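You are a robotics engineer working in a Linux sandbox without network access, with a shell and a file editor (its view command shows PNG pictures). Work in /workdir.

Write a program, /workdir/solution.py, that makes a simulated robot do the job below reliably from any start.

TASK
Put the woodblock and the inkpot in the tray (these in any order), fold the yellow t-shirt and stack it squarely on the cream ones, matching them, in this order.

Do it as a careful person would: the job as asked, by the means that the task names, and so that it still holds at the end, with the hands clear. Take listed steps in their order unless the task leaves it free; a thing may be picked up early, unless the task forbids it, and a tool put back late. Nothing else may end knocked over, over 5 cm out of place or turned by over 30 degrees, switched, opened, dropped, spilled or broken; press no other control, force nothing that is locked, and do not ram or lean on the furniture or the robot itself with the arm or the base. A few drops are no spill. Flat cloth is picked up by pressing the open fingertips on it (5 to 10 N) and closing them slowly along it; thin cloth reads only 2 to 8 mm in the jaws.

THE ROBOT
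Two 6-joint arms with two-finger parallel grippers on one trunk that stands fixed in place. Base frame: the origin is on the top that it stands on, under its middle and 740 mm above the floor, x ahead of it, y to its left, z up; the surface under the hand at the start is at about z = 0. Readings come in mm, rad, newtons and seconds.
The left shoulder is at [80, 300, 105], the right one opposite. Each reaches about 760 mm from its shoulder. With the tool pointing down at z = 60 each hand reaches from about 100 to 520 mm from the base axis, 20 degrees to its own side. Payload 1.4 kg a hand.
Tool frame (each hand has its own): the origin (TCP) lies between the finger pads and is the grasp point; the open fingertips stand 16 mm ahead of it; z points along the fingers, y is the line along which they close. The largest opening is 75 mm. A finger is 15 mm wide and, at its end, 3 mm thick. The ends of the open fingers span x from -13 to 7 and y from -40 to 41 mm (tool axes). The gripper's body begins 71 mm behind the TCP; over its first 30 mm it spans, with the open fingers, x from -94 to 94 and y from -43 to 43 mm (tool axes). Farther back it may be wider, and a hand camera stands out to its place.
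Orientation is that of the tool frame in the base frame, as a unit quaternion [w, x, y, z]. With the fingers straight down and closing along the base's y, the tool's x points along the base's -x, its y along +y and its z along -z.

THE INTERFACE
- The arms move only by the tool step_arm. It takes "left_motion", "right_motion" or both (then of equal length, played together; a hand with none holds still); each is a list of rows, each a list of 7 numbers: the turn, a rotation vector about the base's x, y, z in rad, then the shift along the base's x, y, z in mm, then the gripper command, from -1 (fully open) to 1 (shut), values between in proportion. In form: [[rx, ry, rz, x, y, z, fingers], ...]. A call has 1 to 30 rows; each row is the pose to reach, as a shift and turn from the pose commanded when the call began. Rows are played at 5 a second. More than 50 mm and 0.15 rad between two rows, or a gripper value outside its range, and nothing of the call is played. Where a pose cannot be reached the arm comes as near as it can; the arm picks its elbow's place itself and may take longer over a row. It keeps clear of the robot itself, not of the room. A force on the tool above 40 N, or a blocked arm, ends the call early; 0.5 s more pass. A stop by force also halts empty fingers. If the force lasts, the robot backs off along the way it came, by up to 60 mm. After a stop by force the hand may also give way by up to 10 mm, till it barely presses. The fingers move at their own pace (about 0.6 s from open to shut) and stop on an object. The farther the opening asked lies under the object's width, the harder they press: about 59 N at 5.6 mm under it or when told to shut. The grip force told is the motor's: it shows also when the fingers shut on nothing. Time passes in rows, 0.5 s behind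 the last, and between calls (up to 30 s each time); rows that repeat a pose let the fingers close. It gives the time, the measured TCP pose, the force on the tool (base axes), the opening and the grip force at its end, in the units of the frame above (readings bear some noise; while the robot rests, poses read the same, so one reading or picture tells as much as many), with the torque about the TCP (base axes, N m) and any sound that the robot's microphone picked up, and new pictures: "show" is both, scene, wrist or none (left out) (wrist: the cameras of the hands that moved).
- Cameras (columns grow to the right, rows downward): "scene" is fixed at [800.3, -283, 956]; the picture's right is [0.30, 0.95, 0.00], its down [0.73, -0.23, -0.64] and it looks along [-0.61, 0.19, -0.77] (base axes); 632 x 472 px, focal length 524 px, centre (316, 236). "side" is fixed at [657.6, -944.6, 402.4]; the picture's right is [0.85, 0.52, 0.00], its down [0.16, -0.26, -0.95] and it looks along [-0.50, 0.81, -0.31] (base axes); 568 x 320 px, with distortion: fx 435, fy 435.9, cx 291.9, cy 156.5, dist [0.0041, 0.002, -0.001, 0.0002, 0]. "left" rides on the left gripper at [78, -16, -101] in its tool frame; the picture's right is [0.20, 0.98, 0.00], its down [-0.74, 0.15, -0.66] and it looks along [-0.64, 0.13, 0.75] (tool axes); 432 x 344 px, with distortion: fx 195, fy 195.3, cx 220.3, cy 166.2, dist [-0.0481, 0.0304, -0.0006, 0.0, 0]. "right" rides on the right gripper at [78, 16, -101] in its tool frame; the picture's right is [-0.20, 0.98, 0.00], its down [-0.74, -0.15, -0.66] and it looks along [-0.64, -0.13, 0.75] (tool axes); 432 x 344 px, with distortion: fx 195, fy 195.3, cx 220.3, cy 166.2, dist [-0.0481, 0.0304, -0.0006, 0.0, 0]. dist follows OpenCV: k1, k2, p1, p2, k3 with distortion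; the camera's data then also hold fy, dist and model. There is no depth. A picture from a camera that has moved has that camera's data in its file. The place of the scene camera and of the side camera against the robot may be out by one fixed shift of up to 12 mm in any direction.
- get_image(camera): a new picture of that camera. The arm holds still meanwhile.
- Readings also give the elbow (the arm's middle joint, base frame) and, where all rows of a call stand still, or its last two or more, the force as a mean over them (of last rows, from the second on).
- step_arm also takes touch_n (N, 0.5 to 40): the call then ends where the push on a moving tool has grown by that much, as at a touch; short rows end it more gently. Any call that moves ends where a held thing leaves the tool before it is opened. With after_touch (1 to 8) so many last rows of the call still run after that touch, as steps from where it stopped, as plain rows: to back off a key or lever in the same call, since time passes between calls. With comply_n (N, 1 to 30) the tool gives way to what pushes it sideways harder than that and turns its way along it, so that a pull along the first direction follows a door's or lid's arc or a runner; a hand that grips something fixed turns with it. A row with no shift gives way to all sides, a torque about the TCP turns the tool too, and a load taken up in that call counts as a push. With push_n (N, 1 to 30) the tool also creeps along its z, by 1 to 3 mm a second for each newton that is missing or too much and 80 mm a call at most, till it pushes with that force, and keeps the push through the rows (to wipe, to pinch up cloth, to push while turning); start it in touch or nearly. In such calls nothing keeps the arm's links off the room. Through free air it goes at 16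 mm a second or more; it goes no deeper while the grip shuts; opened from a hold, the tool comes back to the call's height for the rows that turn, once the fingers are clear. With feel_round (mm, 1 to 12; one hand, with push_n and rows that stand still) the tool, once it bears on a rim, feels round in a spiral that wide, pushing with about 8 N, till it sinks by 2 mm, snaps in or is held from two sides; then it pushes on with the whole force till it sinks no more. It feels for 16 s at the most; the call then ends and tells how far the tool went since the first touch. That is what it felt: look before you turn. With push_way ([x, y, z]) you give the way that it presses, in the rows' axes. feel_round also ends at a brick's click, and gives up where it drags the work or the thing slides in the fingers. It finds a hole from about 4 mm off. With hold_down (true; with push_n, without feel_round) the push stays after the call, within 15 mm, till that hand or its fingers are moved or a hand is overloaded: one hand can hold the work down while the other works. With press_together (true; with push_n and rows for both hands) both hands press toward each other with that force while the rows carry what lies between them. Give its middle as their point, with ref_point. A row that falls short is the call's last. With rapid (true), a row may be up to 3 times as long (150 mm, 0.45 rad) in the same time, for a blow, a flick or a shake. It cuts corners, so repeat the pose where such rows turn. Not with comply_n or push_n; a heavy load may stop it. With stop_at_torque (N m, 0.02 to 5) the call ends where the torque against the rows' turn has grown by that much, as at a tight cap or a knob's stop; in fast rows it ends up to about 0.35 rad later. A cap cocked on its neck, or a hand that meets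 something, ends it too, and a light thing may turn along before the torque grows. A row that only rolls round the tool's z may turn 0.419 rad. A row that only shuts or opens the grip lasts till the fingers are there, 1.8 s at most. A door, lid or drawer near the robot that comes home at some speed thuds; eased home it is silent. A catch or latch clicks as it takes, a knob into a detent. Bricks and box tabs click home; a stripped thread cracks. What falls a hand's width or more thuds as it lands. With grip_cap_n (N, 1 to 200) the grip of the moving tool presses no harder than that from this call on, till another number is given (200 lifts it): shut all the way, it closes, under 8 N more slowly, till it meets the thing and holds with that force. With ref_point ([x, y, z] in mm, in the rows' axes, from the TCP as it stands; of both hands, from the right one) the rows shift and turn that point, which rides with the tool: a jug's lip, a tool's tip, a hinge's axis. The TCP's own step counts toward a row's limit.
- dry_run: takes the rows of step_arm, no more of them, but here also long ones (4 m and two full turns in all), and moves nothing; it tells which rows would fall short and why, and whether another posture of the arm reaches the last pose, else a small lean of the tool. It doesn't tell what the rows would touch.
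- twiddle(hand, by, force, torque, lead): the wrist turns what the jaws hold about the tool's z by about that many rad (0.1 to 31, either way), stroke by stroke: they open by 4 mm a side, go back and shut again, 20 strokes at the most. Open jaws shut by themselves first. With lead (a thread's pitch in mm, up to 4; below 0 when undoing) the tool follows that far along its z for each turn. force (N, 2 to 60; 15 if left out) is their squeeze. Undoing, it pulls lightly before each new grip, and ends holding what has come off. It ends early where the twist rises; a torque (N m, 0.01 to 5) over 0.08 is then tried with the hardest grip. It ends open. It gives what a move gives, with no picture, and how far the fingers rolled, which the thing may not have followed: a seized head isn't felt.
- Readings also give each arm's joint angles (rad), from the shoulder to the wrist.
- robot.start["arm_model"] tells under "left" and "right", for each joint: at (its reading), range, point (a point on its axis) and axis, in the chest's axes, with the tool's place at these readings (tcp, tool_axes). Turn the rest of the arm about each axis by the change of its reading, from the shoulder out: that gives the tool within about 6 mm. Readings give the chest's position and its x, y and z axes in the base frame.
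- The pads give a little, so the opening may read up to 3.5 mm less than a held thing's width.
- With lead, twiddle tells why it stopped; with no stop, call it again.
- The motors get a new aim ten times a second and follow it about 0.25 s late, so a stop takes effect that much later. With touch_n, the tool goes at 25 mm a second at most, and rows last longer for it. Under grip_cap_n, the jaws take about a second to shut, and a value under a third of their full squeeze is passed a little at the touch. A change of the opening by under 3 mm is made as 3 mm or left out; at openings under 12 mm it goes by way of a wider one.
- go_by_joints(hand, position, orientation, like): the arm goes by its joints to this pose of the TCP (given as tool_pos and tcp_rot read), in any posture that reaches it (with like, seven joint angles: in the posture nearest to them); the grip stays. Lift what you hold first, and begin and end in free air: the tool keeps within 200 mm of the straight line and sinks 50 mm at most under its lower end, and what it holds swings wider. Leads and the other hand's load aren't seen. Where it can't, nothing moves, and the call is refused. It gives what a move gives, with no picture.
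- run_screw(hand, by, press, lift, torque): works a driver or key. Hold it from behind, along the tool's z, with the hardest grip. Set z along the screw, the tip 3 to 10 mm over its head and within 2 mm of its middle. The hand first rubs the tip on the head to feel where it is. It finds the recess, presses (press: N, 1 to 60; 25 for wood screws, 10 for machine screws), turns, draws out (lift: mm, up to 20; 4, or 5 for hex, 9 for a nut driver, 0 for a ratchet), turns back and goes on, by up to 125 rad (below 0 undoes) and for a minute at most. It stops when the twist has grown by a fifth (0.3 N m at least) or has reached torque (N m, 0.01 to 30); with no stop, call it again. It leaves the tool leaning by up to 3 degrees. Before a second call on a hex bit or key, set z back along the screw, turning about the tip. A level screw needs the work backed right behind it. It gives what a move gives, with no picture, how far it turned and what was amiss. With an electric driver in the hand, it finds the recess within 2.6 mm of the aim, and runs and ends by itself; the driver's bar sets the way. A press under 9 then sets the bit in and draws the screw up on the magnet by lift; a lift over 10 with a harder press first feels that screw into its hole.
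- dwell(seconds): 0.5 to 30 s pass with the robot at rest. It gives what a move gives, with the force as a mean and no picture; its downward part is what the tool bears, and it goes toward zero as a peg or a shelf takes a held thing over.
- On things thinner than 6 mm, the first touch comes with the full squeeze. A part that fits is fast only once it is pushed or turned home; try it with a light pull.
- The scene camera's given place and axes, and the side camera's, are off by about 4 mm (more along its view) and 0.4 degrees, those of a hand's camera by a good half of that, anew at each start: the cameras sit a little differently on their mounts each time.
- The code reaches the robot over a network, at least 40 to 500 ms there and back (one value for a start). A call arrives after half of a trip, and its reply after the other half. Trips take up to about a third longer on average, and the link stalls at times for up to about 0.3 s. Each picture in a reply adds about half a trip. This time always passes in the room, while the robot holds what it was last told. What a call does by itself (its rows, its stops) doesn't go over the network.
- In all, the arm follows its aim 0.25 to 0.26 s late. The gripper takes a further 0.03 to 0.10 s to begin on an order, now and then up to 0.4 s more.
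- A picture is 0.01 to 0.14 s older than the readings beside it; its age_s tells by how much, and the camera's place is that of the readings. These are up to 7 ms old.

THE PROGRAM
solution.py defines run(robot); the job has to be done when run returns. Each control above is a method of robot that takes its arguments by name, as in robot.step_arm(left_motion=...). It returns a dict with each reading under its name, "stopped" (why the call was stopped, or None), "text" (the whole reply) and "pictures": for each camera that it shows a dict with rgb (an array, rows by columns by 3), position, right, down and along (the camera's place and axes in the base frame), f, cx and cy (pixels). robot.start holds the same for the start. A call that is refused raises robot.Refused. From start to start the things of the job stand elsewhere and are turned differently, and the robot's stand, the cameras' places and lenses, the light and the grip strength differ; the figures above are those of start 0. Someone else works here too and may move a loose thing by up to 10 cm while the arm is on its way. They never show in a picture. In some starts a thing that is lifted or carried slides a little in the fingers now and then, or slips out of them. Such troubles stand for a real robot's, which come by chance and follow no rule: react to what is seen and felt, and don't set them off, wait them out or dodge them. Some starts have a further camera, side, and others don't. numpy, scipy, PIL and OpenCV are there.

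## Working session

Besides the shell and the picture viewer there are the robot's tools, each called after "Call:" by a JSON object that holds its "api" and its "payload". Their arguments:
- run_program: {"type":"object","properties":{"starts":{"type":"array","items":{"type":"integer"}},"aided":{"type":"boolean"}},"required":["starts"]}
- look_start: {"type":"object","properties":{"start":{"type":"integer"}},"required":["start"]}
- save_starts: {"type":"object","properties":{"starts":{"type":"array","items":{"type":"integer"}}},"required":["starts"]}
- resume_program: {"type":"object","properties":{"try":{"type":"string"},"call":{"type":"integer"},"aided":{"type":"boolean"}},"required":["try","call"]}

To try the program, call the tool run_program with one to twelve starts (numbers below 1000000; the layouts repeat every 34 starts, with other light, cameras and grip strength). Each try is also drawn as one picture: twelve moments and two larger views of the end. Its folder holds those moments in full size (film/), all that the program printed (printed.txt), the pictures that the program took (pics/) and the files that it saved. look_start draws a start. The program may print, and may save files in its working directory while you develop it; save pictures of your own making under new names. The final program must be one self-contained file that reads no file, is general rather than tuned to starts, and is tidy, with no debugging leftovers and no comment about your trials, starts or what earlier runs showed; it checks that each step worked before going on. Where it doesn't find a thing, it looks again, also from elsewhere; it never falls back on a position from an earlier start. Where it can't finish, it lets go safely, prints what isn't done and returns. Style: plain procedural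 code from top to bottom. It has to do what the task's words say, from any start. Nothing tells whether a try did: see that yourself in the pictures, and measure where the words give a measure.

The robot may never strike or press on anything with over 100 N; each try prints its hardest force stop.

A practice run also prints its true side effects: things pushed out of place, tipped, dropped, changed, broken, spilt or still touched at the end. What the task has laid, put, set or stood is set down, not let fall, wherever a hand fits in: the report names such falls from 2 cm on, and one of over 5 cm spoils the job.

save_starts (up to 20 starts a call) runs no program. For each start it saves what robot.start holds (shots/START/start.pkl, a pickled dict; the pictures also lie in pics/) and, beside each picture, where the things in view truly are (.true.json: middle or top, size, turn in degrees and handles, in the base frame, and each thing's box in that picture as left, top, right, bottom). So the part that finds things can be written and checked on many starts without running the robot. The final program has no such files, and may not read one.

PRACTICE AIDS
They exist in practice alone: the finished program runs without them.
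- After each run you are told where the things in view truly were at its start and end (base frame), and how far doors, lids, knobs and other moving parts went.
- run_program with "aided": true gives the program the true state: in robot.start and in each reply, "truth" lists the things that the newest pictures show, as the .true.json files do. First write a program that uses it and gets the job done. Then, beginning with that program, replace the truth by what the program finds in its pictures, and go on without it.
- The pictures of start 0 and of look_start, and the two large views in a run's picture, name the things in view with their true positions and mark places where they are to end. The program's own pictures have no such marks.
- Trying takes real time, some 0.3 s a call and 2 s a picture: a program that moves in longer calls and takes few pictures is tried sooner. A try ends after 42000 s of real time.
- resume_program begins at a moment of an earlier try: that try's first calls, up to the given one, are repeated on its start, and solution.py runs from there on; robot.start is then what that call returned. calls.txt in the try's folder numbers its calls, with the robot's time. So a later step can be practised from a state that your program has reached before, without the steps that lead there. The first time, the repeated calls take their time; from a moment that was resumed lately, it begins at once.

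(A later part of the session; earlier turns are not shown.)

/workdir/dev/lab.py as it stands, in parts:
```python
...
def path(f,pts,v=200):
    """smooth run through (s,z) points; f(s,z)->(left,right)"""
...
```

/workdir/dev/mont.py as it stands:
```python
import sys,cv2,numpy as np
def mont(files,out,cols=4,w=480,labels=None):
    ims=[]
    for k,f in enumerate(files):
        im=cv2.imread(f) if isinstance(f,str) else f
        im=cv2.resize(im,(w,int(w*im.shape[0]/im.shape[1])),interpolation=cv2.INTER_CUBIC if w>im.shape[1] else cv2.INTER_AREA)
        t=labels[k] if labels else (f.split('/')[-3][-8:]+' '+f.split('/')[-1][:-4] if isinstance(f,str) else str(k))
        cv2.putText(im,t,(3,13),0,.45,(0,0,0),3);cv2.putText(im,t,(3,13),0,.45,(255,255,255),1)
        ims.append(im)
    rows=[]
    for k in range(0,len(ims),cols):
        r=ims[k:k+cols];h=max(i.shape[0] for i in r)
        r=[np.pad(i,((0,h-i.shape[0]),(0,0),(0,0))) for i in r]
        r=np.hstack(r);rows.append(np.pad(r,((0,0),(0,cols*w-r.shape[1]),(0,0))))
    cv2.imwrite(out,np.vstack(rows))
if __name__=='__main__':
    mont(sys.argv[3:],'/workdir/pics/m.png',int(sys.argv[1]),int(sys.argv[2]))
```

```bash
cd /workdir/dev; python3 - <<'E'
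import sys;sys.path.insert(0,'/workdir/dev')
from ctx import *
import os
for run in (23,):
  for d in sorted(glob.glob('/workdir/runs/0%d_start*'%run)):
    i=int(d.split('start')[-1]);L=util.log(run,i);t0=L[0]['wall'];out={}
    for a,b in zip(L,L[1:]): k=b['tag'].split('.')[0];out[k]=out.get(k,0)+(b['wall']-a['wall'])/60
    print(i,'total %.0f'%((L[-1]['wall']-t0)/60),{k:round(v) for k,v in out.items() if v>1.5})
E
ls -l --time-style=full-iso ../runs/024_start3*/calls.txt | awk '{print $7,$9}'; ls -d ../runs/* | sed 's/_start.*//' | uniq -c | tr '\n' ' '
```

```text
344 total 59 {'stow': 2, 'drag_out': 7, 'take_shoulders': 4, 'halve': 10, 'take_side': 23, 'fold_sides': 7, 'pat': 5}
347 total 50 {'stow': 2, 'drag_out': 5, 'take_shoulders': 2, 'halve': 9, 'take_side': 13, 'fold_sides': 9, 'pat': 8}
349 total 69 {'stow': 2, 'drag_out': 12, 'take_shoulders': 9, 'halve': 9, 'take_side': 23, 'fold_sides': 9, 'pat': 4}
350 total 70 {'stow': 2, 'bring_near': 11, 'drag_out': 5, 'take_shoulders': 2, 'halve': 9, 'take_side': 23, 'fold_sides': 6, 'pat': 4, 'slide_board': 7}
351 total 58 {'stow': 2, 'drag_out': 6, 'take_shoulders': 4, 'halve': 11, 'take_side': 13, 'fold_sides': 9, 'pat': 7, 'slide_board': 4}
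353 total 54 {'stow': 3, 'drag_out': 5, 'take_shoulders': 5, 'halve': 10, 'take_side': 16, 'fold_sides': 7, 'pat': 6}
359 total 61 {'stow': 3, 'bring_near': 2, 'drag_out': 6, 'take_shoulders': 5, 'halve': 10, 'take_side': 15, 'fold_sides': 9, 'pat': 5, 'slide_board': 5}
362 total 61 {'stow': 2, 'drag_out': 6, 'take_shoulders': 2, 'halve': 10, 'take_side': 26, 'fold_sides': 7, 'pat': 5}
364 total 67 {'stow': 2, 'drag_out': 9, 'take_shoulders': 6, 'halve': 12, 'take_side': 20, 'fold_sides': 8, 'pat': 5, 'slide_board': 2}
367 total 58 {'stow': 2, 'drag_out': 8, 'take_shoulders': 5, 'halve': 10, 'take_side': 17, 'fold_sides': 10, 'pat': 6}
369 total 74 {'stow': 2, 'bring_near': 8, 'drag_out': 7, 'take_shoulders': 5, 'halve': 10, 'take_side': 24, 'fold_sides': 6, 'pat': 4, 'slide_board': 7}
371 total 64 {'stow': 2, 'drag_out': 8, 'take_shoulders': 5, 'halve': 11, 'take_side': 23, 'fold_sides': 8, 'pat': 5}
00:00:00.000000000 ../runs/024_start374/calls.txt
00:00:00.000000000 ../runs/024_start375/calls.txt
00:00:00.000000000 ../runs/024_start376/calls.txt
00:00:00.000000000 ../runs/024_start377/calls.txt
00:00:00.000000000 ../runs/024_start378/calls.txt
00:00:00.000000000 ../runs/024_start379/calls.txt
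00:00:00.000000000 ../runs/024_start380/calls.txt
00:00:00.000000000 ../runs/024_start381/calls.txt
00:00:00.000000000 ../runs/024_start382/calls.txt
00:00:00.000000000 ../runs/024_start383/calls.txt
00:00:00.000000000 ../runs/024_start384/calls.txt
00:00:00.000000000 ../runs/024_start385/calls.txt
      1 ../runs/003      12 ../runs/004      12 ../runs/005      12 ../runs/006      12 ../runs/007      12 ../runs/008      12 ../runs/009      12 ../runs/010      12 ../runs/011      12 ../runs/012      12 ../runs/013      12 ../runs/014      12 ../runs/015      12 ../runs/016      12 ../runs/017      12 ../runs/018      12 ../runs/019      12 ../runs/020      12 ../runs/021      12 ../runs/022      12 ../runs/023      12 ../runs/024 
```

```bash
cd /workdir; wc -l src/*.py; cat src/e_shirt.py
```

```text
  308 src/a_arms.py
  270 src/b_eyes.py
  166 src/c_hands.py
  100 src/d_things.py
  262 src/e_shirt.py
  140 src/f_run.py
 1246 total


# ---------------------------------------------------------------- the shirt

# From the shirt's middle: where its shoulders are held (and how far inside its edge), and the line of the left fold.
SHOULDERS, INSET, FOLD_LINE = {"left": 111.0, "right": -128.0}, 5.0, 90.0
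# The halved shirt: its length, how far from its ends the hands take it, and how far to the pile's right it lies.
LENGTH, FROM_END, SHIFT = 228.0, {"left": 27.0, "right": 79.0}, 42.0
# The hands' way that halves the shirt: how far beyond the collar's place, how high above the pile, what share
# of HEM_LAG the right hand stays behind, and what share of HEM_SLANT both keep to the left.
HALVING = [(70, 420, 1, 1), (170, 370, 1, 0.7), (258, 307, 1, 0.2), (266, 228, 0.3, 0), (256, 217, 0.3, 0)]
HEM_LAG, HEM_SLANT = 45.0, 35.0
# The hands' way that folds the sides: how far left of the pile's middle, how high above it, and the left one's lag.
FOLDING = [(60, 372, 16), (40, 295, 16), (-106, 162, 8), (-101, 154, 8), (61, 28, 0), (71, 12, 0)]
LAST_HOLD = FOLDING[-1][0]
# How many times more a hand sags when it is held high than when it presses on the pile, and how far above its
# fingertips the joint is at which it droops.
SAG, DROOP_LEVER = {"left": 1.8, "right": 2.8}, 230.0
# The heading along which the cuff that is taken sticks out of the heap.
SLEEVE_HEADING = 108.0


def see_shirt(frame, length, width, z):
    """A map of the shirt, which is expected in or near this rectangle."""
    for camera in views(frame, length, width, z):
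        shirt = shirt_map(camera, z)
        if (shirt > 0).sum() > 1000:
            return shirt
    raise Trouble("the shirt is nowhere to be seen")


def find_cuff():
    """The end of the heap's sleeve that lies toward the left arm."""
    heap = GRID[shirt_map(now["overview"], 20) > 0]
    if len(heap) < 1000:
        heap = GRID[see_shirt(BASE["right"] + [240, -150, 0], 400, 600, 20) > 0]
    return end_of(see_shirt((*heap.mean(0), 0), 300, 340, 3), SLEEVE_HEADING, 32)


def take_cuff():
    """Pinches the middle of that sleeve's cuff with the right hand. Returns where."""
    for _ in range(3):
        expected = find_cuff()
        yaw = min(15, radial("right", expected) + 80)
        leans = hover({"right": expected}, {"right": [(yaw, 0)]}, 0, 34)
        corner = end_of(shirt_map(look("right"), 3), SLEEVE_HEADING, 32, expected)
        if corner is not None and np.linalg.norm(corner - expected) < 45:
            cuff = corner + 20 * unit(SLEEVE_HEADING + 97)
            pinch({"right": cuff}, 0, leans, 34, (1.5, 9), 8, {"right": [-8 * unit(SLEEVE_HEADING)] * 2})
            return cuff
    raise Trouble("the sleeve is not to be seen")


def drag_out(pile):
    """Drags the heap by its sleeve till it lies beside the pile, which draws the collar and the shoulders out.

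    Returns the frame in which the collar is to be expected.
    """
    cuff, yaw = take_cuff(), here("right")[3]
    # A heap near the robot is first drawn outward, so that the right hand finds room at its shoulder.
    outward = max(270 - cuff[0], 0)
    beside_pile = np.clip(placed(pile, -70, -76)[1] - 0.2 * outward, -96, max(cuff[1] + 290, -40))
    end = np.array([372 + 0.27 * outward, max(beside_pile, cuff[1] + 220)])
    first = cuff + 60 * unit(95 if cuff[0] > 230 or cuff[1] > -300 else 50)
    second = (335 + 0.66 * outward, max(first[1] + 30, end[1] - 178 - 0.15 * outward))
    # The sleeve stays taut as it comes down, so that its cuff does not fall on the shoulder.
    low, last_leg = 16 + np.clip(in_frame(pile, end)[1] + 180, 0, PILE_TOP), unit(58)
    spots = [(*first, 190), (*second, 145), (*(end - 80 * last_leg), 128), (*(end - 28 * last_leg), low + 40),
             (*end, low)]
    # On its way the hand turns as far as its wrist allows, which takes the twist out of the sleeve.
    way = [(*cuff, 190, yaw)] + [(*spot, min(radial("right", spot) + 108, yaw + 170)) for spot in spots]
    aside = [here("left"), here("left"), (290, max(end[1] + 270, 220), 170, 0)]
    carry({"right": way, "left": aside}, 250, leans=upright("right", way[-1]))
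    let_go(["right"], 40)
    return np.array([*end, 0]) - [150, 175, 6] + outward * np.array([-0.25, 0.25, -0.14])


def see_collar(guess):
    """The frame of the collar, which is expected near guess."""
    for camera in views((*placed(guess, 70, 0), guess[2]), 240, 460, 4):
        misfit, collar = find_collar(shirt_map(camera, 4), guess, np.array([50, 50, 22]), (-128, 128), 12)
        now.setdefault("notes", []).append(("collar1", misfit, collar, guess))  # dev
        if misfit < 6:
            return collar
    raise Trouble("the collar is not to be seen")


def shoulder_point(collar, across):
    """A point just inside the shirt's upper edge, so far from its middle, and the heading from the edge inward."""
    inward = collar[2] - np.sign(across) * 25
    return placed(collar, np.interp(abs(across), EDGE_ACROSS, EDGE_BELOW), across) + INSET * unit(inward), inward


def aim_at_shoulder(hand, collar, pile):
    """Where to pinch a shoulder, as the hand that hovers over it sees it."""
    camera = look(hand)
    shirt = shirt_map(camera, 4) * (np.linalg.norm(GRID - tip_of(hand)[:2], axis=-1) < 125)
    shirt = np.where(behind_pile(camera, pile), np.maximum(shirt, 0), shirt)
    closer = find_collar(shirt, collar, np.array([17, 17, 5]), (-125, 125), 4.5)[1]
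    now.setdefault("notes", []).append(("collar2", 0, in_frame(collar, closer)))  # dev
    return inside_edge(shirt, *shoulder_point(closer, SHOULDERS[hand]), INSET, 20)


def halving_way(hand, target, taut, droop):
    """A hand's waypoints from where the shirt hangs to where its collar lies at target; taut parts the hands."""
    # The hem hangs narrower than it is, and its right part touches down later, beside the pile.
    outward, lag = (1, 0) if hand == "left" else (-1, HEM_LAG)
    below, across = shoulder_point((0, 0, 0), SHOULDERS[hand])[0] + [0, outward * taut]
    first = max(10 - lag, reach(target - [0, 0, 90], hand, -across - HEM_SLANT, 225))
    path = [(first, HEM_SLANT, 495 - below), (first, HEM_SLANT, 440 - below)]
    path += [(max(along - behind * lag, first + 45), slant * HEM_SLANT, height - below)
             for along, height, behind, slant in HALVING]
    path += [(below + 18, 0, 28), (below, 0, 8)]
    path = [np.add(spot, [0, *allowance(droop, spot[2])]) for spot in path]
    return [(*placed(target, along, across + aside), PILE_TOP + height) for along, aside, height in path]


def take_shoulders(collar, target, pile, droops):
    """Pinches both shoulders, with yaws that also serve for laying the shirt down with its collar at target."""
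    points, yaws, nudges = {}, {}, {}
    for hand, across in SHOULDERS.items():
        points[hand], inward = shoulder_point(collar, across)
        hanging, *_, end = halving_way(hand, target, 0, droops[hand])
        yaws[hand] = []
        for yaw, cost in yaws_for(hand, points[hand], inward + 10 * (hand == "left"), 25):
            later = yaw + target[2] - collar[2]
            strain = arm_shape(hand, np.array(hanging), attitude(later, LEANS[:, None], SWAYS))[0].min()
            yaws[hand].append((yaw, cost + max(strain - 1, 0) / 2 + grip_options(hand, end, [(later, 0)])[0][0]))
        to_neck = unit(heading_of(collar[:2] - points[hand]))
        nudges[hand] = (5 * to_neck + 7 * unit(inward), 8 * to_neck - 4 * unit(inward))
    # Close beside the pile, the open fingers hover higher.
    leans = hover(points, yaws, np.clip(in_frame(pile, points["left"])[1] + PILE_WIDTH / 2 + 45, 0, 25), 60)
    pinch({hand: aim_at_shoulder(hand, collar, pile) for hand in HANDS}, 0, leans, 28, (1.1, 3.6), 8, nudges)


def halve(target, droops):
    """Hangs the shirt from its shoulders and lays it down, its collar at target and its lower half under its chest.

    Returns the frame in which the collar has been laid.
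    """
    line = tip_of("left") - tip_of("right")
    places = {hand: shoulder_point((0, 0, 0), across)[0] for hand, across in SHOULDERS.items()}
    between = places["left"] - places["right"]
    taut = (np.linalg.norm(line[:2]) - np.linalg.norm(between)) / 2 + 2
    ways = {}
    for hand in HANDS:
        yaw = here(hand)[3] + target[2] + heading_of(between) - heading_of(line)
        path = [(*spot, yaw) for spot in halving_way(hand, target, taut, droops[hand])]
        ways[hand] = [tip_of(hand) + [0, 0, 90], (370, tip_of(hand)[1], 440), (340, path[0][1], path[0][2])] + path
    leans = best_grips({hand: grip_options(hand, way[-2][:3], [(way[-2][3], 0)]) for hand, way in ways.items()})[2]
    carry({hand: ways[hand][:4] for hand in HANDS}, 300, wait=3)
    carry({hand: ways[hand][4:-3] for hand in HANDS}, 200, wait=1)
    carry({hand: ways[hand][-3:-1] for hand in HANDS}, 200, leans=leans)
    carry({hand: ways[hand][-1:] for hand in HANDS}, 100, leans=leans)
    tips = {hand: tip_of(hand)[:2] - droops[hand] * unit(target[2] + 90) for hand in HANDS}
    heading = heading_of(tips["left"] - tips["right"]) - heading_of(between)
    collar = np.mean([placed((*tips[hand], heading), *-places[hand]) for hand in HANDS], 0)
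    let_go(HANDS, 34)
    return np.append(collar, heading)


def halved_length(collar):
    """How far from its collar the halved shirt's fold lies."""
    shirt = see_shirt((*placed(collar, LENGTH / 2, 0), collar[2]), 280, 360, PILE_TOP + 10)
    lengths = [320 - edge_along(shirt, placed(collar, 320, across), collar[2] + 180, 200) for across in (0, 60, 90)]
    now.setdefault("notes", []).append(("lengths", lengths, collar))  # dev
    length = np.nanmedian(lengths + [LENGTH])
    if abs(length - LENGTH) > 65:
        raise Trouble("the shirt has not come to lie in half")
    return length


def take_side(collar, length, pile, droops):
    """Pinches the halved shirt through all its layers on the line of its left fold.

    Returns the frame of its middle, and how far each hand sags, as told by the height that it reads on the pile.
    """
    ends, sags = [], {}
    for hand, end, inward, inset, least in (("left", length, -1, 27, 3.0), ("right", 0, 1, 52, 3.8)):
        point = placed(collar, end + inward * FROM_END[hand], FOLD_LINE + droops[hand])
        leans = hover({hand: point}, {hand: yaws_for(hand, point, collar[2] + 90, 15)}, PILE_TOP, 60, right=18)
        closer = inside_edge(shirt_map(look(hand), PILE_TOP + 10), point, collar[2] + 90 - 90 * inward, inset, 22)
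        now.setdefault("notes", []).append(("aim", hand, in_frame(collar, point), in_frame(collar, closer)))  # dev
        point += 0.8 * (closer - point)
        ends.append(in_frame(collar, point)[0] - inward * FROM_END[hand])
        # The fingers must not press on the rounded end of the pile.
        point -= max(in_frame(pile, point)[0] - PILE_LENGTH / 2 + 22, 0) * unit(collar[2])
        # Only fingers that press alike take the lowest layers with them.
        pinch({hand: point}, PILE_TOP + allowance(droops[hand], 0)[1], leans, 60, (least, 60), 10,
              {hand: [12 * inward * unit(collar[2])] * 2}, np.append(unit(collar[2]), 0) * droops[hand] / DROOP_LEVER)
        sags[hand] = SAG[hand] * np.clip(tip_of(hand)[2] - PILE_TOP - 6, -4, 11)
    now.setdefault("notes", []).append(("sags", sags))  # dev
    return np.array([*placed(collar, np.mean(ends), 0), collar[2]]), sags


def fold_sides(middle, pile, droops, sags):
    """Hangs the halved shirt from the line of its left fold and lays it on the pile, both sides under its middle."""
    ways = {}
    # The end without the sleeve touches down later, so its hand stays behind the other.
    for hand, taut, lags in (("left", 2, True), ("right", -8, False)):
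        along, held = in_frame(middle, tip_of(hand))
        spots = [(*placed(middle, along, held - aside), height) for aside, height in ((20, 100), (50, 300))]
        spots += [(*placed(pile, along + taut, across + lag * lags + allowance(droops[hand], height)[0]), height)
                  for across, height, lag in FOLDING]
        yaw = here(hand)[3] + pile[2] - middle[2]
        ways[hand] = [(x, y, PILE_TOP + height + allowance(sags[hand], height)[1], yaw) for x, y, height in spots]
    # The right hand ends upright; the left one makes room.
    leans = upright("right", ways["right"][-1])
    carry({hand: ways[hand][:3] for hand in HANDS}, 250, wait=5)
    carry({hand: ways[hand][3:5] for hand in HANDS}, 200, wait=1)
    carry({hand: ways[hand][5:7] for hand in HANDS}, 200, leans=leans)
    carry({hand: ways[hand][7:] for hand in HANDS}, 100, leans=leans)
    let_go(HANDS, 24)


def pat(pile):
    """Presses the loops of the folds flat, all round the stack."""
    half = [(-50, 68), (20, 68), (84, 68), (84, 22)]
    spots = [placed(pile, along, side * across) for side in (1, -1) for along, across in half[::side]]
    for hand in HANDS:
        mine = [spot for spot in spots if (hand == "left") == (np.linalg.norm(spot - BASE["left"][:2]) < 530)]
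        if mine:
            hover({hand: mine[0]}, {hand: [(radial(hand, mine[0]), 0)]}, PILE_TOP + 30, 30)
            move({hand: [(*spot, PILE_TOP + height, radial(hand, spot))
                         for spot in mine for height in (66, 8, 8, 8, 66, 66)]}, 350)


def flaws(pile):
    """What is seen to be wrong with the folded shirt's outline, in words; empty if it is neat."""
    camera = clear_view(pile, 330, 300, PILE_TOP + 6)
    shirt = np.minimum(shirt_map(camera, PILE_TOP + 6), shirt_map(camera, PILE_TOP + 20))
    points = in_frame(pile, GRID[shirt > 0])
    if len(points) < 2000:
        return ["it is not seen on the pile"]
    low, high = np.percentile(points, [0.1, 99.9], axis=0)
    size = np.array([PILE_LENGTH, PILE_WIDTH])
    fill = cv2.contourArea(cv2.convexHull(points.astype(np.float32))) / np.prod(high - low)
    now.setdefault("notes", []).append(("outline", low, high, fill * 100))  # dev
    checks = {"its size is not that of the pile": abs(high - low - size).max() > 25,
              "its edges are not those of the pile": max(abs(low + size / 2).max(), abs(high - size / 2).max()) > 25,
              "it is not square": fill < 0.84}
    return [words for words, wrong in checks.items() if wrong]


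def sight_pile(pile):
    """Each hand looks at the pile's corner where it will lay the shirt.

    Returns how far the scene camera is out, and how far each hand droops; only the right one reaches far for it.
    """
    errors = {}
    for hand, along in (("left", 80), ("right", -60)):
        point = placed(pile, along, LAST_HOLD)
        yaws = yaws_for(hand, point, pile[2] + 90, 15)
        if grip_options(hand, (*point, PILE_TOP + 18), yaws)[0][0] < 2:
            hover({hand: point}, {hand: yaws}, PILE_TOP - 18, 75)
            error = in_frame(pile, pile_beside(hand, pile))
            now.setdefault("notes", []).append(("sight", hand, error, pile.copy()))  # dev
            errors |= {hand: error} if np.linalg.norm(error) < {"left": 55, "right": 80}[hand] else {}
    left = errors.get("left", errors.get("right", np.zeros(2)) / 2)
    more = np.clip(errors.get("right", left) - left, -20, 42)
    shift = placed(pile, *(0.9 * left + more * [0.25, 0.1])) - pile[:2]
    return np.append(shift, 0), {"left": 0, "right": 0.9 * more[1]}
```

```bash
cd /workdir; cat src/f_run.py; cat src/d_things.py
```

```text
# ---------------------------------------------------------------- the board that bears the tray and the pile

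# How far from the tray the loaded board balances when it is pushed.
BALANCE, BALANCE_WITH_SHIRT = 104.0, 122.0


def survey(tray):
    """Looks over the board round this frame. Returns the frames of the tray and the pile."""
    now["overview"] = clear_view((*placed(tray, 130, 60), 0), 380, 420, 30)
    seen = find("tray", now["overview"])
    tray = now["tray"] = locate("tray", tray, 200, 300) if seen is None else seen
    pile = find("pile", now["overview"], (placed(tray, 190, 0), 150))
    return tray, locate("pile", (*placed(tray, 190, 0), 0), 300, 300) if pile is None else pile


def board_under(tray, balance):
    """The board's frame, at the point where it balances."""
    return np.array([*placed(tray, balance, 0), tray[2]])


def push_board(board, goal, extra):
    """Pushes the board by its side with shut fingers, one stroke toward goal and extra beyond. Returns that stroke."""
    along, across = in_frame(board, goal)
    way, whole = np.sign(across), abs(across) + extra
    length = whole / np.ceil(whole / 125)
    forward = np.clip(along / abs(across), -0.27, 0.27) * unit(board[2]) + way * unit(board[2] + 90)
    # The board goes only a little slantwise, so on a long way it is steered toward its goal.
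    bearing = wrap(heading_of(goal[:2] - board[:2]) - 90 * way)
    heading = goal[2] + np.clip(np.clip(goal[2], bearing - 5, bearing + 5) - goal[2], -whole / 25, whole / 25)
    steer = np.clip(280 * (heading - board[2]) / length, -10, 22)
    touch = placed(board, way * steer, 0) - BOARD_WIDTH / 2 * forward
    corners = touch + np.outer([-52, 0, length, length - 28], forward)
    # The hand is tilted away from the pile, and its fingertips glide on the table.
    poses = list(product(HANDS, (0, -10, 10, 20)))
    costs = [abs(lean) / 50 + sum(arm_shape(hand, tip, attitude(board[2], lean, 15 * way))[0]
                                  for tip in at_height(corners[::2], HOVER)) for hand, lean in poses]
    hand, lean = poses[np.argmin(costs)]
    axes = attitude(board[2], lean, 15 * way)
    way_in = swing(hand, (*corners[0], 110), board[2], 0) + [(*corners[0], PILE_TOP + 15)]
    move(giving_way({hand: way_in}), 500, {hand: lean})
    play(soften({hand: [(tip, axes, 0) for tip in at_height([corners[0]] * 5, [50, 36, 24, 13, 5])]}))
    is_down = tip_of(hand)[2] < 20 and not now["stopped"]
    if is_down:
        legs = [np.linspace(a, b, count) for a, b, count in zip(corners, corners[1:], (5, int(length / 7) + 2, 3))]
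        spots = at_height(np.vstack([corners[0], *legs]), tip_of(hand)[2])
        play({hand: [(tip, tool_axes(hand), 0) for tip in spots]}, push_n=1, push_way=[0, 0, -1])
    play({hand: [(tip_of(hand) + [0, 0, rise], tool_axes(hand), rise / 2) for rise in (15, 45)]})
    now.setdefault("notes", []).append(("push", hand, lean, min(costs), length * forward))  # dev
    return length * forward * is_down


def slide_board(tray, balance, may_overshoot=False):
    """Slides the board till the tray on it stands at this frame."""
    goal, board = board_under(tray, balance), board_under(now["tray"], balance)
    extra, first = 14, in_frame(board, goal)[1]
    for _ in range(10):
        lack = in_frame(board, goal)[1]
        if abs(lack) < 20 or may_overshoot and lack * first < 0:
            return
        stroke = push_board(board, goal, extra)
        now["tray"] = locate("tray", now["tray"] + [*stroke, 0], 140, 260)
        before, board = board, board_under(now["tray"], balance)
        # The fingers fall short by about as much on each stroke.
        extra = np.clip(np.linalg.norm(stroke) - abs(in_frame(before, board)[1]), 0, 60)
        now.setdefault("notes", []).append(("slid", in_frame(board, goal), board[2] - goal[2]))  # dev
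    raise Trouble("the board does not slide to its place")


def bring_near(frames, room):
    """Slides the board, by room at most, till the right hand reaches across the pile, the first of the frames on it.

    Returns these frames as they lie then.
    """
    slant = np.clip(-10, frames[0][2] - 12, frames[0][2])
    lack = min(room, -reach(np.append(placed(frames[0], -42, 68), slant), "right", 0, 485))
    if lack < 45:
        return frames
    before = now["tray"] = locate("tray", now["tray"], 140, 240)
    slide_board(before + [*(lack * unit(slant - 90)), 0], BALANCE, may_overshoot=True)
    return [np.append(placed(now["tray"], *in_frame(before, frame)), frame[2] + now["tray"][2] - before[2])
            for frame in frames]


# ---------------------------------------------------------------- the job

def put_down():
    """Lowers whatever the hands still hold onto what lies below, and lets go."""
    ways = {}
    for hand in filter(holds, HANDS):
        along, across = in_frame(now["tray"], tip_of(hand))
        low = 15 + (abs(across) < 130) * (PILE_TOP if along > 60 else TRAY_FLOOR)
        ways[hand] = [(*tip_of(hand)[:2], min(tip_of(hand)[2], low))]
    if ways:
        move(ways, 150)
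        let_go(ways, 65)


def stack_shirt(tray, pile):
    """Folds the shirt in half and then on both sides, on the pile; a far board is moved over for that, and back."""
    room = -in_frame(tray, find_cuff())[1] - BOARD_WIDTH / 2 - 195
    try:
        bring_near([pile], room)
        pile = survey(now["tray"])[1]
        shift, droops = sight_pile(pile)
        tray, pile, now["tray"], now["scene shift"] = tray + shift, pile + shift, now["tray"] + shift, shift
        target = np.append(placed(pile, -LENGTH / 2 - 10, -SHIFT), pile[2])
        now.setdefault("notes", []).append(("target", target, PILE_TOP, 1))  # dev
        take_shoulders(see_collar(drag_out(pile)), target, pile, droops)
        pile, collar = bring_near([pile, halve(target, droops)], np.inf)
        middle, sags = take_side(collar, halved_length(collar), pile, droops)
        fold_sides(middle, pile, droops, sags)
        pat(pile)
        wrong = flaws(pile)
    finally:
        put_down()
        slide_board(tray, BALANCE_WITH_SHIRT)
    if wrong:
        raise Trouble(f"the shirt is not neat: {', '.join(wrong)}")


def run(robot):
    """Does the job, or prints what is left of it."""
    now.update(robot.start, robot=robot, scene=robot.start["pictures"]["scene"], opening=dict.fromkeys(HANDS, 75.0))
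    now["table"] = {name: table_hues(robot.start["pictures"][name]) for name in ("scene", *HANDS)}
    now["scene shift"] = np.zeros(3)
    left_to_do = ["put the inkpot in the tray", "put the woodblock in the tray", "fold and stack the shirt"]
    try:
        tray = find("tray", look("scene"))
        pile = survey(locate("tray", np.array([250, 100, 0]), 300, 600) if tray is None else tray)[1]
        across = -40
        for name in ("inkpot", "woodblock"):
            across = np.copysign(40, -stow(name, across, pile))
            left_to_do.pop(0)
        play({"left": [(tip_of("left") + [0, 0, 10], tool_axes("left"), 60)]}, grip_cap_n=200)
        stack_shirt(*survey(now["tray"]))
    except (Trouble, robot.Refused) as trouble:
        put_down()
        print(f"Stopped: {trouble}. Not done: {'; '.join(left_to_do)}.")


# ---------------------------------------------------------------- the things that go in the tray

# How high above its foot each thing is gripped, and how far it is lifted to pass over the tray's rim.
GRIP_HEIGHT = {"inkpot": 15.0, "woodblock": 5.0}
LIFT = {"inkpot": 54.0, "woodblock": 49.0}
# The open fingers' outline (tool axes, from their tips) about as high up as the pile's top.
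FINGER_OUTLINE = np.array([[x, y, -42] for x in (7, -48) for y in (-56, 0, 56)], float)


def grip_for(name, frame, pile):
    """The easiest yaw and lean for the left hand to take a thing with, clear of the pile."""
    if name == "inkpot":
        yaws = [(radial("left", frame) + roll, 0) for roll in range(-105, 106, 15)]
    else:
        the_long_way = [(yaw, 0.6) for yaw, _ in yaws_for("left", frame, frame[2], 0)]
        yaws = yaws_for("left", frame, frame[2] + 90, 0) + the_long_way
    options = []
    for each in yaws:
        for cost, yaw, lean, _ in grip_options("left", (*frame[:2], GRIP_HEIGHT[name]), [each]):
            outline = in_frame(pile, frame[:2] + FINGER_OUTLINE @ attitude(yaw, lean, 0)[:2].T)
            room = (abs(outline) - [PILE_LENGTH / 2, PILE_WIDTH / 2]).max(1).min()
            options.append((cost + barrier(room, 15, 0), yaw, lean))
    return min(options)[1:]


def pick_up(name, frame, pile):
    """Closes in on a thing under the left hand's camera and grips it. Tells whether it holds it."""
    yaw, lean = grip_for(name, frame, pile)
    way, height = swing("left", (*frame[:2], TRAVEL), yaw, 75), 62.0
    aside = {"right": swing("right", (280, -330, 170), 0, 75)} if tip_of("right")[1] > -280 else {}
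    for _ in range(6):
        move(aside | {"left": way + [(*frame[:2], height, yaw)]}, 500, {"left": lean}, wait=1, show="wrist")
        aside = {}
        seen = find(name, look("left"), (tip_of("left"), 130))
        if seen is None:
            return False
        askew = 0 if name == "inkpot" else wrap(2 * (seen[2] - frame[2])) / 2
        steady = np.linalg.norm(seen[:2] - frame[:2]) < (25 if height > 30 else 10) and abs(askew) < 12
        if steady and height < 30:
            play({"left": [(tip_of("left"), tool_axes("left"), 0)] * 2}, grip_cap_n=40)
            return 28 < now["left_grip_width"] < 54
        frame = seen
        if steady:
            yaw += askew
            way, height = [(*frame[:2], 55, yaw)], GRIP_HEIGHT[name]
        else:
            yaw, lean = grip_for(name, frame, pile)
            way, height = [(*tip_of("left")[:2], 75), (*frame[:2], 75, yaw)], 62.0
    return False


def set_down(name, across, pile):
    """Carries what the left hand holds low over the table, and sets it in the tray so far from its middle."""
    start, held_lean, tray = tip_of("left"), attitude_of("left")[1], now["tray"]
    corner = placed(tray, 15, max(140, in_frame(tray, placed(pile, -PILE_LENGTH / 2, PILE_WIDTH / 2))[1] + 56))
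    low = start[2] + (25 if in_frame(tray, start)[1] > 130 else LIFT[name])
    way = [(*start[:2], low - 12), (*start[:2], low), (*(corner + 0.25 * (start[:2] - corner)), low)]
    for tries_left in (2, 1, 0):
        slot = placed(tray, 0, across)
        options = grip_options("left", (*slot, start[2] + 30), yaws_for("left", slot, tray[2] + 90, 10))
        _, yaw, lean, _ = min(options, key=lambda option: option[0] + ((option[2] - held_lean) / 25) ** 2)
        high = start[2] + LIFT[name] + 24 * abs(np.sin(np.radians(lean - held_lean)))
        way += [(*corner, high, yaw)] if way else []
        move({"left": way + [(*slot, high, yaw)]}, 160, {"left": lean}, wait=1, show="wrist")
        if "left the tool" in now["text"] or now["left_grip_width"] < 28:
            break
        seen = find("tray", look("left"), (tip_of("left"), 160))
        if seen is None:
            move({"left": [(*corner, high), (*start[:2], low), start]}, 160, {"left": held_lean}, wait=1)
            break
        steady, way = np.linalg.norm(seen[:2] - tray[:2]) < 35, []
        tray = now["tray"] = seen
        if steady or not tries_left:
            slot = placed(tray, 0, across)
            move({"left": [(*slot, high), (*slot, high - LIFT[name] + TRAY_FLOOR)]}, 80, {"left": lean}, wait=1)
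            break
    let_go(["left"], max(now["left_grip_width"], 36) + 13, show="wrist")


def stow(name, across, pile):
    """Puts a thing in the tray, so far from its middle. Returns how far from there it is seen to lie."""
    misses = []
    frame = find(name, now["overview"])
    for _ in range(7):
        if frame is None:
            frame = locate(name, np.array([*placed(pile, -40, 200), pile[2]]), 380, 340, misses)
        if (abs(in_frame(now["tray"], frame)) < [24, 72]).all():
            return in_frame(now["tray"], frame)[1]
        if pick_up(name, frame, pile):
            set_down(name, across, pile)
            frame = find(name, look("left"), (placed(now["tray"], 0, across), 35), TRAY_FLOOR)
        else:
            misses += [frame] if now["opening"]["left"] else []
            let_go(["left"], 75)
            frame = None
        if frame is None:
            now["tray"] = locate("tray", now["tray"], 140, 240)
    raise Trouble(f"the {name} could not be put in the tray")
```

```bash
cd /workdir; cat src/a_arms.py
```

```text
"""Puts the inkpot and the woodblock in the tray, then folds the yellow t-shirt onto the cream ones.

The heap is dragged out by a sleeve until its shoulders show. Hung from these, the shirt is laid on the pile in half;
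hung again from one side, it is laid down with both sides tucked under, so that its collar shows on top.

Lengths are in mm and angles in degrees, in the base frame. A frame is (x, y, heading).
"""
from itertools import product

import cv2
import numpy as np
from scipy.spatial.transform import Rotation

HANDS = ("left", "right")
OTHER = {"left": "right", "right": "left"}
BASE = {"left": np.array([60.0, 300.0, 0.0]), "right": np.array([60.0, -300.0, 0.0])}
DOWN = np.diag([-1.0, 1.0, -1.0])
TIP = 16.0
# The arm's links, the bend that is built into its elbow (rad), and the ranges of its joints (rad).
UPPER_ARM, FOREARM, WRIST, KNEE = 264.0, 252.3, 74.1, 0.24
WRIST_TO_TIP = np.array([44.0, 0.0, 166.3 + TIP])
LIMITS = np.array([[-2.58, 2.58], [-1.536, 2.059], [0.035, 3.054],
                   [-1.536, 1.536], [-1.536, 1.536], [-2.059, 2.059]])
# Balls that cover a hand (tool axes, from the fingertips) and their radii; the arm's balls follow.
HAND_BALLS = np.array([[-3, 0, -18], [-24, 0, -56], [-20, -30, -98], [-20, 30, -98], [-68, -30, -98],
                       [-68, 30, -98], [-44, 0, -145], [-44, 0, -185], [80, 0, -120], [25, 0, -137]], float)
RADII = np.array([18, 34, 30, 30, 30, 30, 36, 42, 22, 16, 56, 44, 36, 36, 58, 66, 36, 36, 46], float)
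LEANS, SWAYS = np.arange(-45.0, 106.0, 5.0), np.arange(-75.0, 76.0, 5.0)

# The newest readings and pictures, and what is known of the cameras and the tray.
now = {}


class Trouble(Exception):
    """A step has failed in a way that trying again has not mended."""


# ---------------------------------------------------------------- geometry

def wrap(angle):
    """The same angle between -180 and 180."""
    return (angle + 180.0) % 360.0 - 180.0


def unit(heading):
    """The unit vector along a heading."""
    return np.array([np.cos(np.radians(heading)), np.sin(np.radians(heading))])


def heading_of(vector):
    """The heading of a vector, seen from above."""
    return np.degrees(np.arctan2(vector[1], vector[0]))


def placed(frame, along, across):
    """The point so far along a frame's axis and so far to its left."""
    return np.asarray(frame[:2]) + along * unit(frame[2]) + across * unit(frame[2] + 90)


def in_frame(frame, points):
    """How far along a frame's axis and how far to its left points lie."""
    return (np.asarray(points)[..., :2] - frame[:2]) @ np.array([unit(frame[2]), unit(frame[2] + 90)]).T


def at_height(points, z):
    """Points on the table, raised to z."""
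    points = np.asarray(points, float)
    return np.concatenate([points, np.broadcast_to(z, points.shape[:-1])[..., None]], -1)


def radial(hand, point):
    """The heading from an arm's base to a point."""
    return heading_of(np.asarray(point[:2]) - BASE[hand][:2])


def attitude(yaw, lean, sway):
    """Tool axes. The fingers close along yaw + 90, lean toward yaw and sway toward yaw + 90."""
    lean, sway = np.broadcast_arrays(np.radians(lean), np.radians(sway))
    tilt = Rotation.from_rotvec(np.stack([sway, -lean, 0 * lean], -1).reshape(-1, 3)).as_matrix()
    turn = Rotation.from_rotvec([0, 0, np.radians(yaw)]).as_matrix()
    return (turn @ tilt @ DOWN).reshape(lean.shape + (3, 3))


# ---------------------------------------------------------------- the arms

def tool_axes(hand):
    """The tool's axes as columns."""
    return Rotation.from_quat(np.roll(now[hand + "_tcp_rot"], -1)).as_matrix()


def tip_of(hand):
    """The point between the fingertips."""
    return np.array(now[hand + "_tool_pos"]) + TIP * tool_axes(hand)[:, 2]


def attitude_of(hand):
    """Yaw, lean and sway of a hand as it stands."""
    axes = tool_axes(hand)
    pivot = np.cross([0, 0, -1], axes[:, 2])
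    tilt = pivot * np.arccos(np.clip(-axes[2, 2], -1, 1)) / max(np.linalg.norm(pivot), 1e-9)
    yaw = heading_of(-Rotation.from_rotvec(-tilt).apply(axes[:, 0]))
    yaw = radial(hand, tip_of(hand)) + wrap(yaw - radial(hand, tip_of(hand)))
    return yaw, -np.degrees(tilt[:2] @ unit(yaw + 90)), np.degrees(tilt[:2] @ unit(yaw))


def arm_shape(hand, tip, axes):
    """For fingertips at tip with any number of attitudes: the strain of each, and the arm's balls."""
    wrist = tip - axes @ WRIST_TO_TIP - BASE[hand]
    slew, radius = np.arctan2(wrist[..., 1], wrist[..., 0]), np.hypot(wrist[..., 0], wrist[..., 1])
    c, s = np.cos(slew)[..., None], np.sin(slew)[..., None]
    ahead, aside = c * axes[..., 0, :] + s * axes[..., 1, :], c * axes[..., 1, :] - s * axes[..., 0, :]
    pitch = np.arctan2(ahead[..., 2], axes[..., 2, 2])
    pitch = pitch + 2 * np.pi * (pitch < -1)
    r = radius - 20 - WRIST * np.sin(pitch)
    z = wrist[..., 2] - 105 - WRIST * np.cos(pitch)
    span = np.hypot(r, z)
    bend = np.arccos(np.clip((span ** 2 - UPPER_ARM ** 2 - FOREARM ** 2) / (2 * UPPER_ARM * FOREARM), -1, 1))
    lift = np.arctan2(r, z) - np.arctan2(FOREARM * np.sin(bend), UPPER_ARM + FOREARM * np.cos(bend))
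    joints = np.stack([slew, lift, bend + KNEE, pitch - lift - bend - KNEE,
                       np.arcsin(np.clip(-aside[..., 2], -1, 1)), np.arctan2(aside[..., 0], aside[..., 1])], -1)
    margin = np.minimum(joints - LIMITS[:, 0], LIMITS[:, 1] - joints).min(-1)

    elbow = UPPER_ARM * np.stack([np.sin(lift), np.cos(lift)], -1)
    knee = elbow - 55 * np.stack([np.cos(lift + bend + KNEE), -np.sin(lift + bend + KNEE)], -1)
    end = np.stack([r, z], -1)
    motor = end + np.stack([np.sin(pitch), np.cos(pitch)], -1) @ [[WRIST, 64], [-64, WRIST]]
    links = np.stack([motor, end, (2 * end + knee) / 3, (end + 2 * knee) / 3, knee,
                      elbow, elbow * 0.68, elbow * 0.36, elbow * 0], -2) + [20, 105]
    links = np.stack([c * links[..., 0], s * links[..., 0], links[..., 1]], -1) + BASE[hand]
    balls = np.concatenate([tip + np.einsum("...ij,kj->...ki", axes, HAND_BALLS), links], -2)

    own = gap(balls[..., :10, :], RADII[:10], balls[..., -3:, :], RADII[-3:])
    pole = (np.hypot(balls[..., 0], balls[..., 1]) - RADII).min(-1) - 45
    floor = (balls[..., 2:, 2] - RADII[2:]).min(-1) - 45
    strain = (barrier(margin, 0.16, 0.03) + barrier(UPPER_ARM + FOREARM - span, 32, 6) + barrier(own, 45, 20)
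              + barrier(pole, 20, 0) + barrier(floor, 15, -25) + barrier(radius, 100, 30))
    return strain, balls


def barrier(value, easy, hard):
    """A cost that is 0 from easy on, 1 at hard, and grows steeply beyond."""
    excess = np.maximum((easy - value) / (easy - hard), 0)
    return excess ** 2 + 10 * np.maximum(excess - 1, 0)


def gap(balls, radii, others, other_radii):
    """The least distance between two sets of balls."""
    square = ((balls ** 2).sum(-1)[..., None] + (others ** 2).sum(-1)[..., None, :]
              - 2 * balls @ np.swapaxes(others, -1, -2))
    return (np.sqrt(np.maximum(square, 0)) - radii[:, None] - other_radii).min((-1, -2))


def crowding(balls, others, room=0):
    """The cost of two arms being near each other."""
    return barrier(gap(balls, RADII, others, RADII) - room, 45, 12)


def balls_of(hand):
    """The balls of an arm as it stands."""
    return arm_shape(hand, tip_of(hand), tool_axes(hand))[1]


def grip_options(hand, point, yaws, wish=0):
    """Level attitudes at a point for these (yaw, cost), the easiest first: (cost, yaw, lean, balls)."""
    leans = np.arange(-30.0, 46.0, 5.0)
    options = []
    for yaw, cost in yaws:
        costs = cost + ((leans - wish) / 50) ** 2 + ((yaw - radial(hand, point)) / 150) ** 2
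        for rise in (35, 0):
            strain, balls = arm_shape(hand, np.add(point, [0, 0, rise]), attitude(yaw, leans, 0))
            costs = costs + strain
        options += zip(costs, [yaw] * len(leans), leans, balls)
    return sorted(options, key=lambda option: option[0])[:80]


def yaws_for(hand, point, closing, slack):
    """The yaws that close the fingers along this heading, or within slack of it, each with its cost."""
    return [(radial(hand, point) + wrap(closing - 90 + half_turn + off - radial(hand, point)), (off / 25) ** 2)
            for half_turn in (0, 180) for off in np.arange(-slack, slack + 1, 5)]


def best_grips(options):
    """Of each hand's options, those that are easiest together: their cost, the yaws and the leans."""
    lists = list(options.values())
    total = np.array([option[0] for option in lists[0]])
    if len(lists) == 2:
        first, second = (np.array([option[3] for option in each]) for each in lists)
        total = total[:, None] + [option[0] for option in lists[1]] + crowding(first[:, None], second)
    picks = {hand: options[hand][k] for hand, k in zip(options, np.unravel_index(total.argmin(), total.shape))}
    return total.min(), {hand: picks[hand][1] for hand in picks}, {hand: picks[hand][2] for hand in picks}


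def easiest_leans(costs, first):
    """The smooth sequence of (lean, sway) from first on that has the least sum of the rows' costs."""
    total = costs[0] + ((LEANS[:, None] - first[0]) ** 2 + (SWAYS - first[1]) ** 2) / 150
    total[(abs(LEANS[:, None] - first[0]) > 18) | (abs(SWAYS - first[1]) > 18)] += 1e4
    steps = np.arange(-3, 4)
    effort = (steps[:, None] ** 2 + steps ** 2).ravel() / 12
    choices = []
    for cost in costs[1:]:
        near = np.lib.stride_tricks.sliding_window_view(np.pad(total, 3, constant_values=1e9), (7, 7))
        near = near.reshape(total.shape + (49,)) + effort
        choices.append(near.argmin(-1))
        total = near.min(-1) + cost
    cells = [np.unravel_index(total.argmin(), total.shape)]
    for choice in reversed(choices):
        i, j = cells[-1]
        cells.append((i + choice[i, j] // 7 - 3, j + choice[i, j] % 7 - 3))
    return cells[::-1]


def sample_ways(ways, speed):
    """Rows (x, y, z, yaw, opening) through the waypoints, equally many for each hand."""
    rows = {hand: [np.array([*tip_of(hand), attitude_of(hand)[0], now["opening"][hand]])] for hand in ways}
    for k in range(max(len(way) for way in ways.values())):
        goals = {}
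        for hand, way in ways.items():
            goals[hand] = rows[hand][-1].copy()
            given = way[min(k, len(way) - 1)]
            goals[hand][:len(given)] = given
        count = max(max(np.linalg.norm(goals[hand][:3] - rows[hand][-1][:3]) / (speed / 5),
                        abs(goals[hand][3] - rows[hand][-1][3]) / 15, 1) for hand in ways)
        for hand in ways:
            rows[hand] += list(np.linspace(rows[hand][-1], goals[hand], int(np.ceil(count - 0.2)) + 1)[1:])
    return {hand: np.array(rows[hand][1:]) for hand in ways}


def plan(ways, speed, leans, room):
    """Rows (tip, axes, opening) for each hand, leant so as to reach and to keep clear of the other arm."""
    rows = sample_ways(ways, speed)
    spare = max([np.ceil(max(abs(attitude_of(hand)[1] - lean), abs(attitude_of(hand)[2])) / 15) - len(rows[hand])
                 for hand, lean in leans.items()] + [0])
    axes, costs, balls, chosen = {}, {}, {}, {}
    for hand in ways:
        rows[hand] = np.vstack([rows[hand][:1]] * int(spare) + [rows[hand]])
        wish = ((LEANS[:, None] - leans.get(hand, 0)) ** 2 + SWAYS ** 2) / 90 ** 2
        axes[hand] = np.array([attitude(row[3], LEANS[:, None], SWAYS) for row in rows[hand]])
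        strains, balls[hand] = zip(*[arm_shape(hand, row[:3], each) for row, each in zip(rows[hand], axes[hand])])
        costs[hand] = np.array(strains) + wish
        if len(ways) == 2 and not any(now["opening"].values()):
            # Fingers that tilt along the line between the hands twist the cloth that they carry.
            line = unit(heading_of(rows["left"][-1] - rows["right"][-1]))
            costs[hand] += (axes[hand][..., :2, 2] @ line / 0.7) ** 2
        if hand in leans:
            costs[hand][-1] += 1e3 * (wish > 1e-6)
    count = len(rows[hand])
    taken = {hand: [balls_of(hand)] * count for hand in HANDS if hand not in ways}
    for hand in list(ways) * len(ways):
        crowd = [crowding(mine, others, room) for mine, others in zip(balls[hand], taken.get(OTHER[hand], []))]
        total = costs[hand] + (np.array(crowd) if crowd else 0)
        chosen[hand] = easiest_leans(total, attitude_of(hand)[1:])
        taken[hand] = [each[cell] for each, cell in zip(balls[hand], chosen[hand])]
        now.setdefault("strain", {})[hand] = [round(float(each[cell]), 1) for each, cell in zip(total, chosen[hand])]  # dev
    return {hand: [(row[:3], each[cell], row[4]) for row, each, cell in zip(rows[hand], axes[hand], chosen[hand])]
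            for hand in ways}


def play(rows, **options):
    """Runs rows (tip, axes, opening) as shifts from where the hands stand."""
    count = len(next(iter(rows.values())))
    for first in range(0, count, 30):
        call = dict(options)
        if first + 30 < count:
            call.pop("show", None)
        for hand in rows:
            start, facing = np.array(now[hand + "_tool_pos"]), tool_axes(hand)
            motion = [[*Rotation.from_matrix(axes @ facing.T).as_rotvec(), *(tip - TIP * axes[:, 2] - start),
                       np.clip(1 - opening / 37.5, -1, 1)] for tip, axes, opening in rows[hand][first:first + 30]]
            call[hand + "_motion"] = np.array(motion).tolist()
            now["opening"][hand] = rows[hand][first:first + 30][-1][2]
        if "push_n" not in call:
            call["rapid"] = True
        now.update({"pictures": {}} | now["robot"].step_arm(**call))
        if now["stopped"] or "out of reach" in now["text"]:
            return


def soften(rows):
    """The rows, with more put in wherever a turn between two of them would be too long for the arm."""
    last = {hand: (tip_of(hand), tool_axes(hand)) for hand in rows}
    result = {hand: [] for hand in rows}
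    for step in zip(*rows.values()):
        turns = {hand: Rotation.from_matrix(row[1] @ last[hand][1].T).as_rotvec() for hand, row in zip(rows, step)}
        parts = 1 + int(max(np.linalg.norm(turn) for turn in turns.values()) / 0.44)
        for hand, (tip, axes, opening) in zip(rows, step):
            for share in np.arange(1, parts + 1) / parts:
                result[hand].append((last[hand][0] + share * (tip - last[hand][0]),
                                     Rotation.from_rotvec(share * turns[hand]).as_matrix() @ last[hand][1], opening))
            last[hand] = (tip, axes)
    return result


def move(ways, speed=350, leans=None, wait=0, **options):
    """Takes the fingertips through waypoints (x, y, z[, yaw[, opening]]), and rests there for wait rows.

    A hand in leans ends level with that lean.
    """
    for room in (0, 20, 40):
        rows = soften(plan(ways, speed, leans or {}, room))
        play({hand: rows[hand] + rows[hand][-1:] * wait for hand in rows}, **options)
        if "meet the other arm" not in now["text"]:
            return
        # Empty hands part and begin again; with something held, the arms tilt apart and then finish the move.
        if all(now["opening"].values()):
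            play({hand: [(tip_of(hand) + [0, 60 * outward, 25], tool_axes(hand), now["opening"][hand])]
                  for hand, outward in zip(HANDS, (1, -1))})
        else:
            ways = {hand: [tip_of(hand)] * 2 + way[-1:] for hand, way in ways.items()}
```

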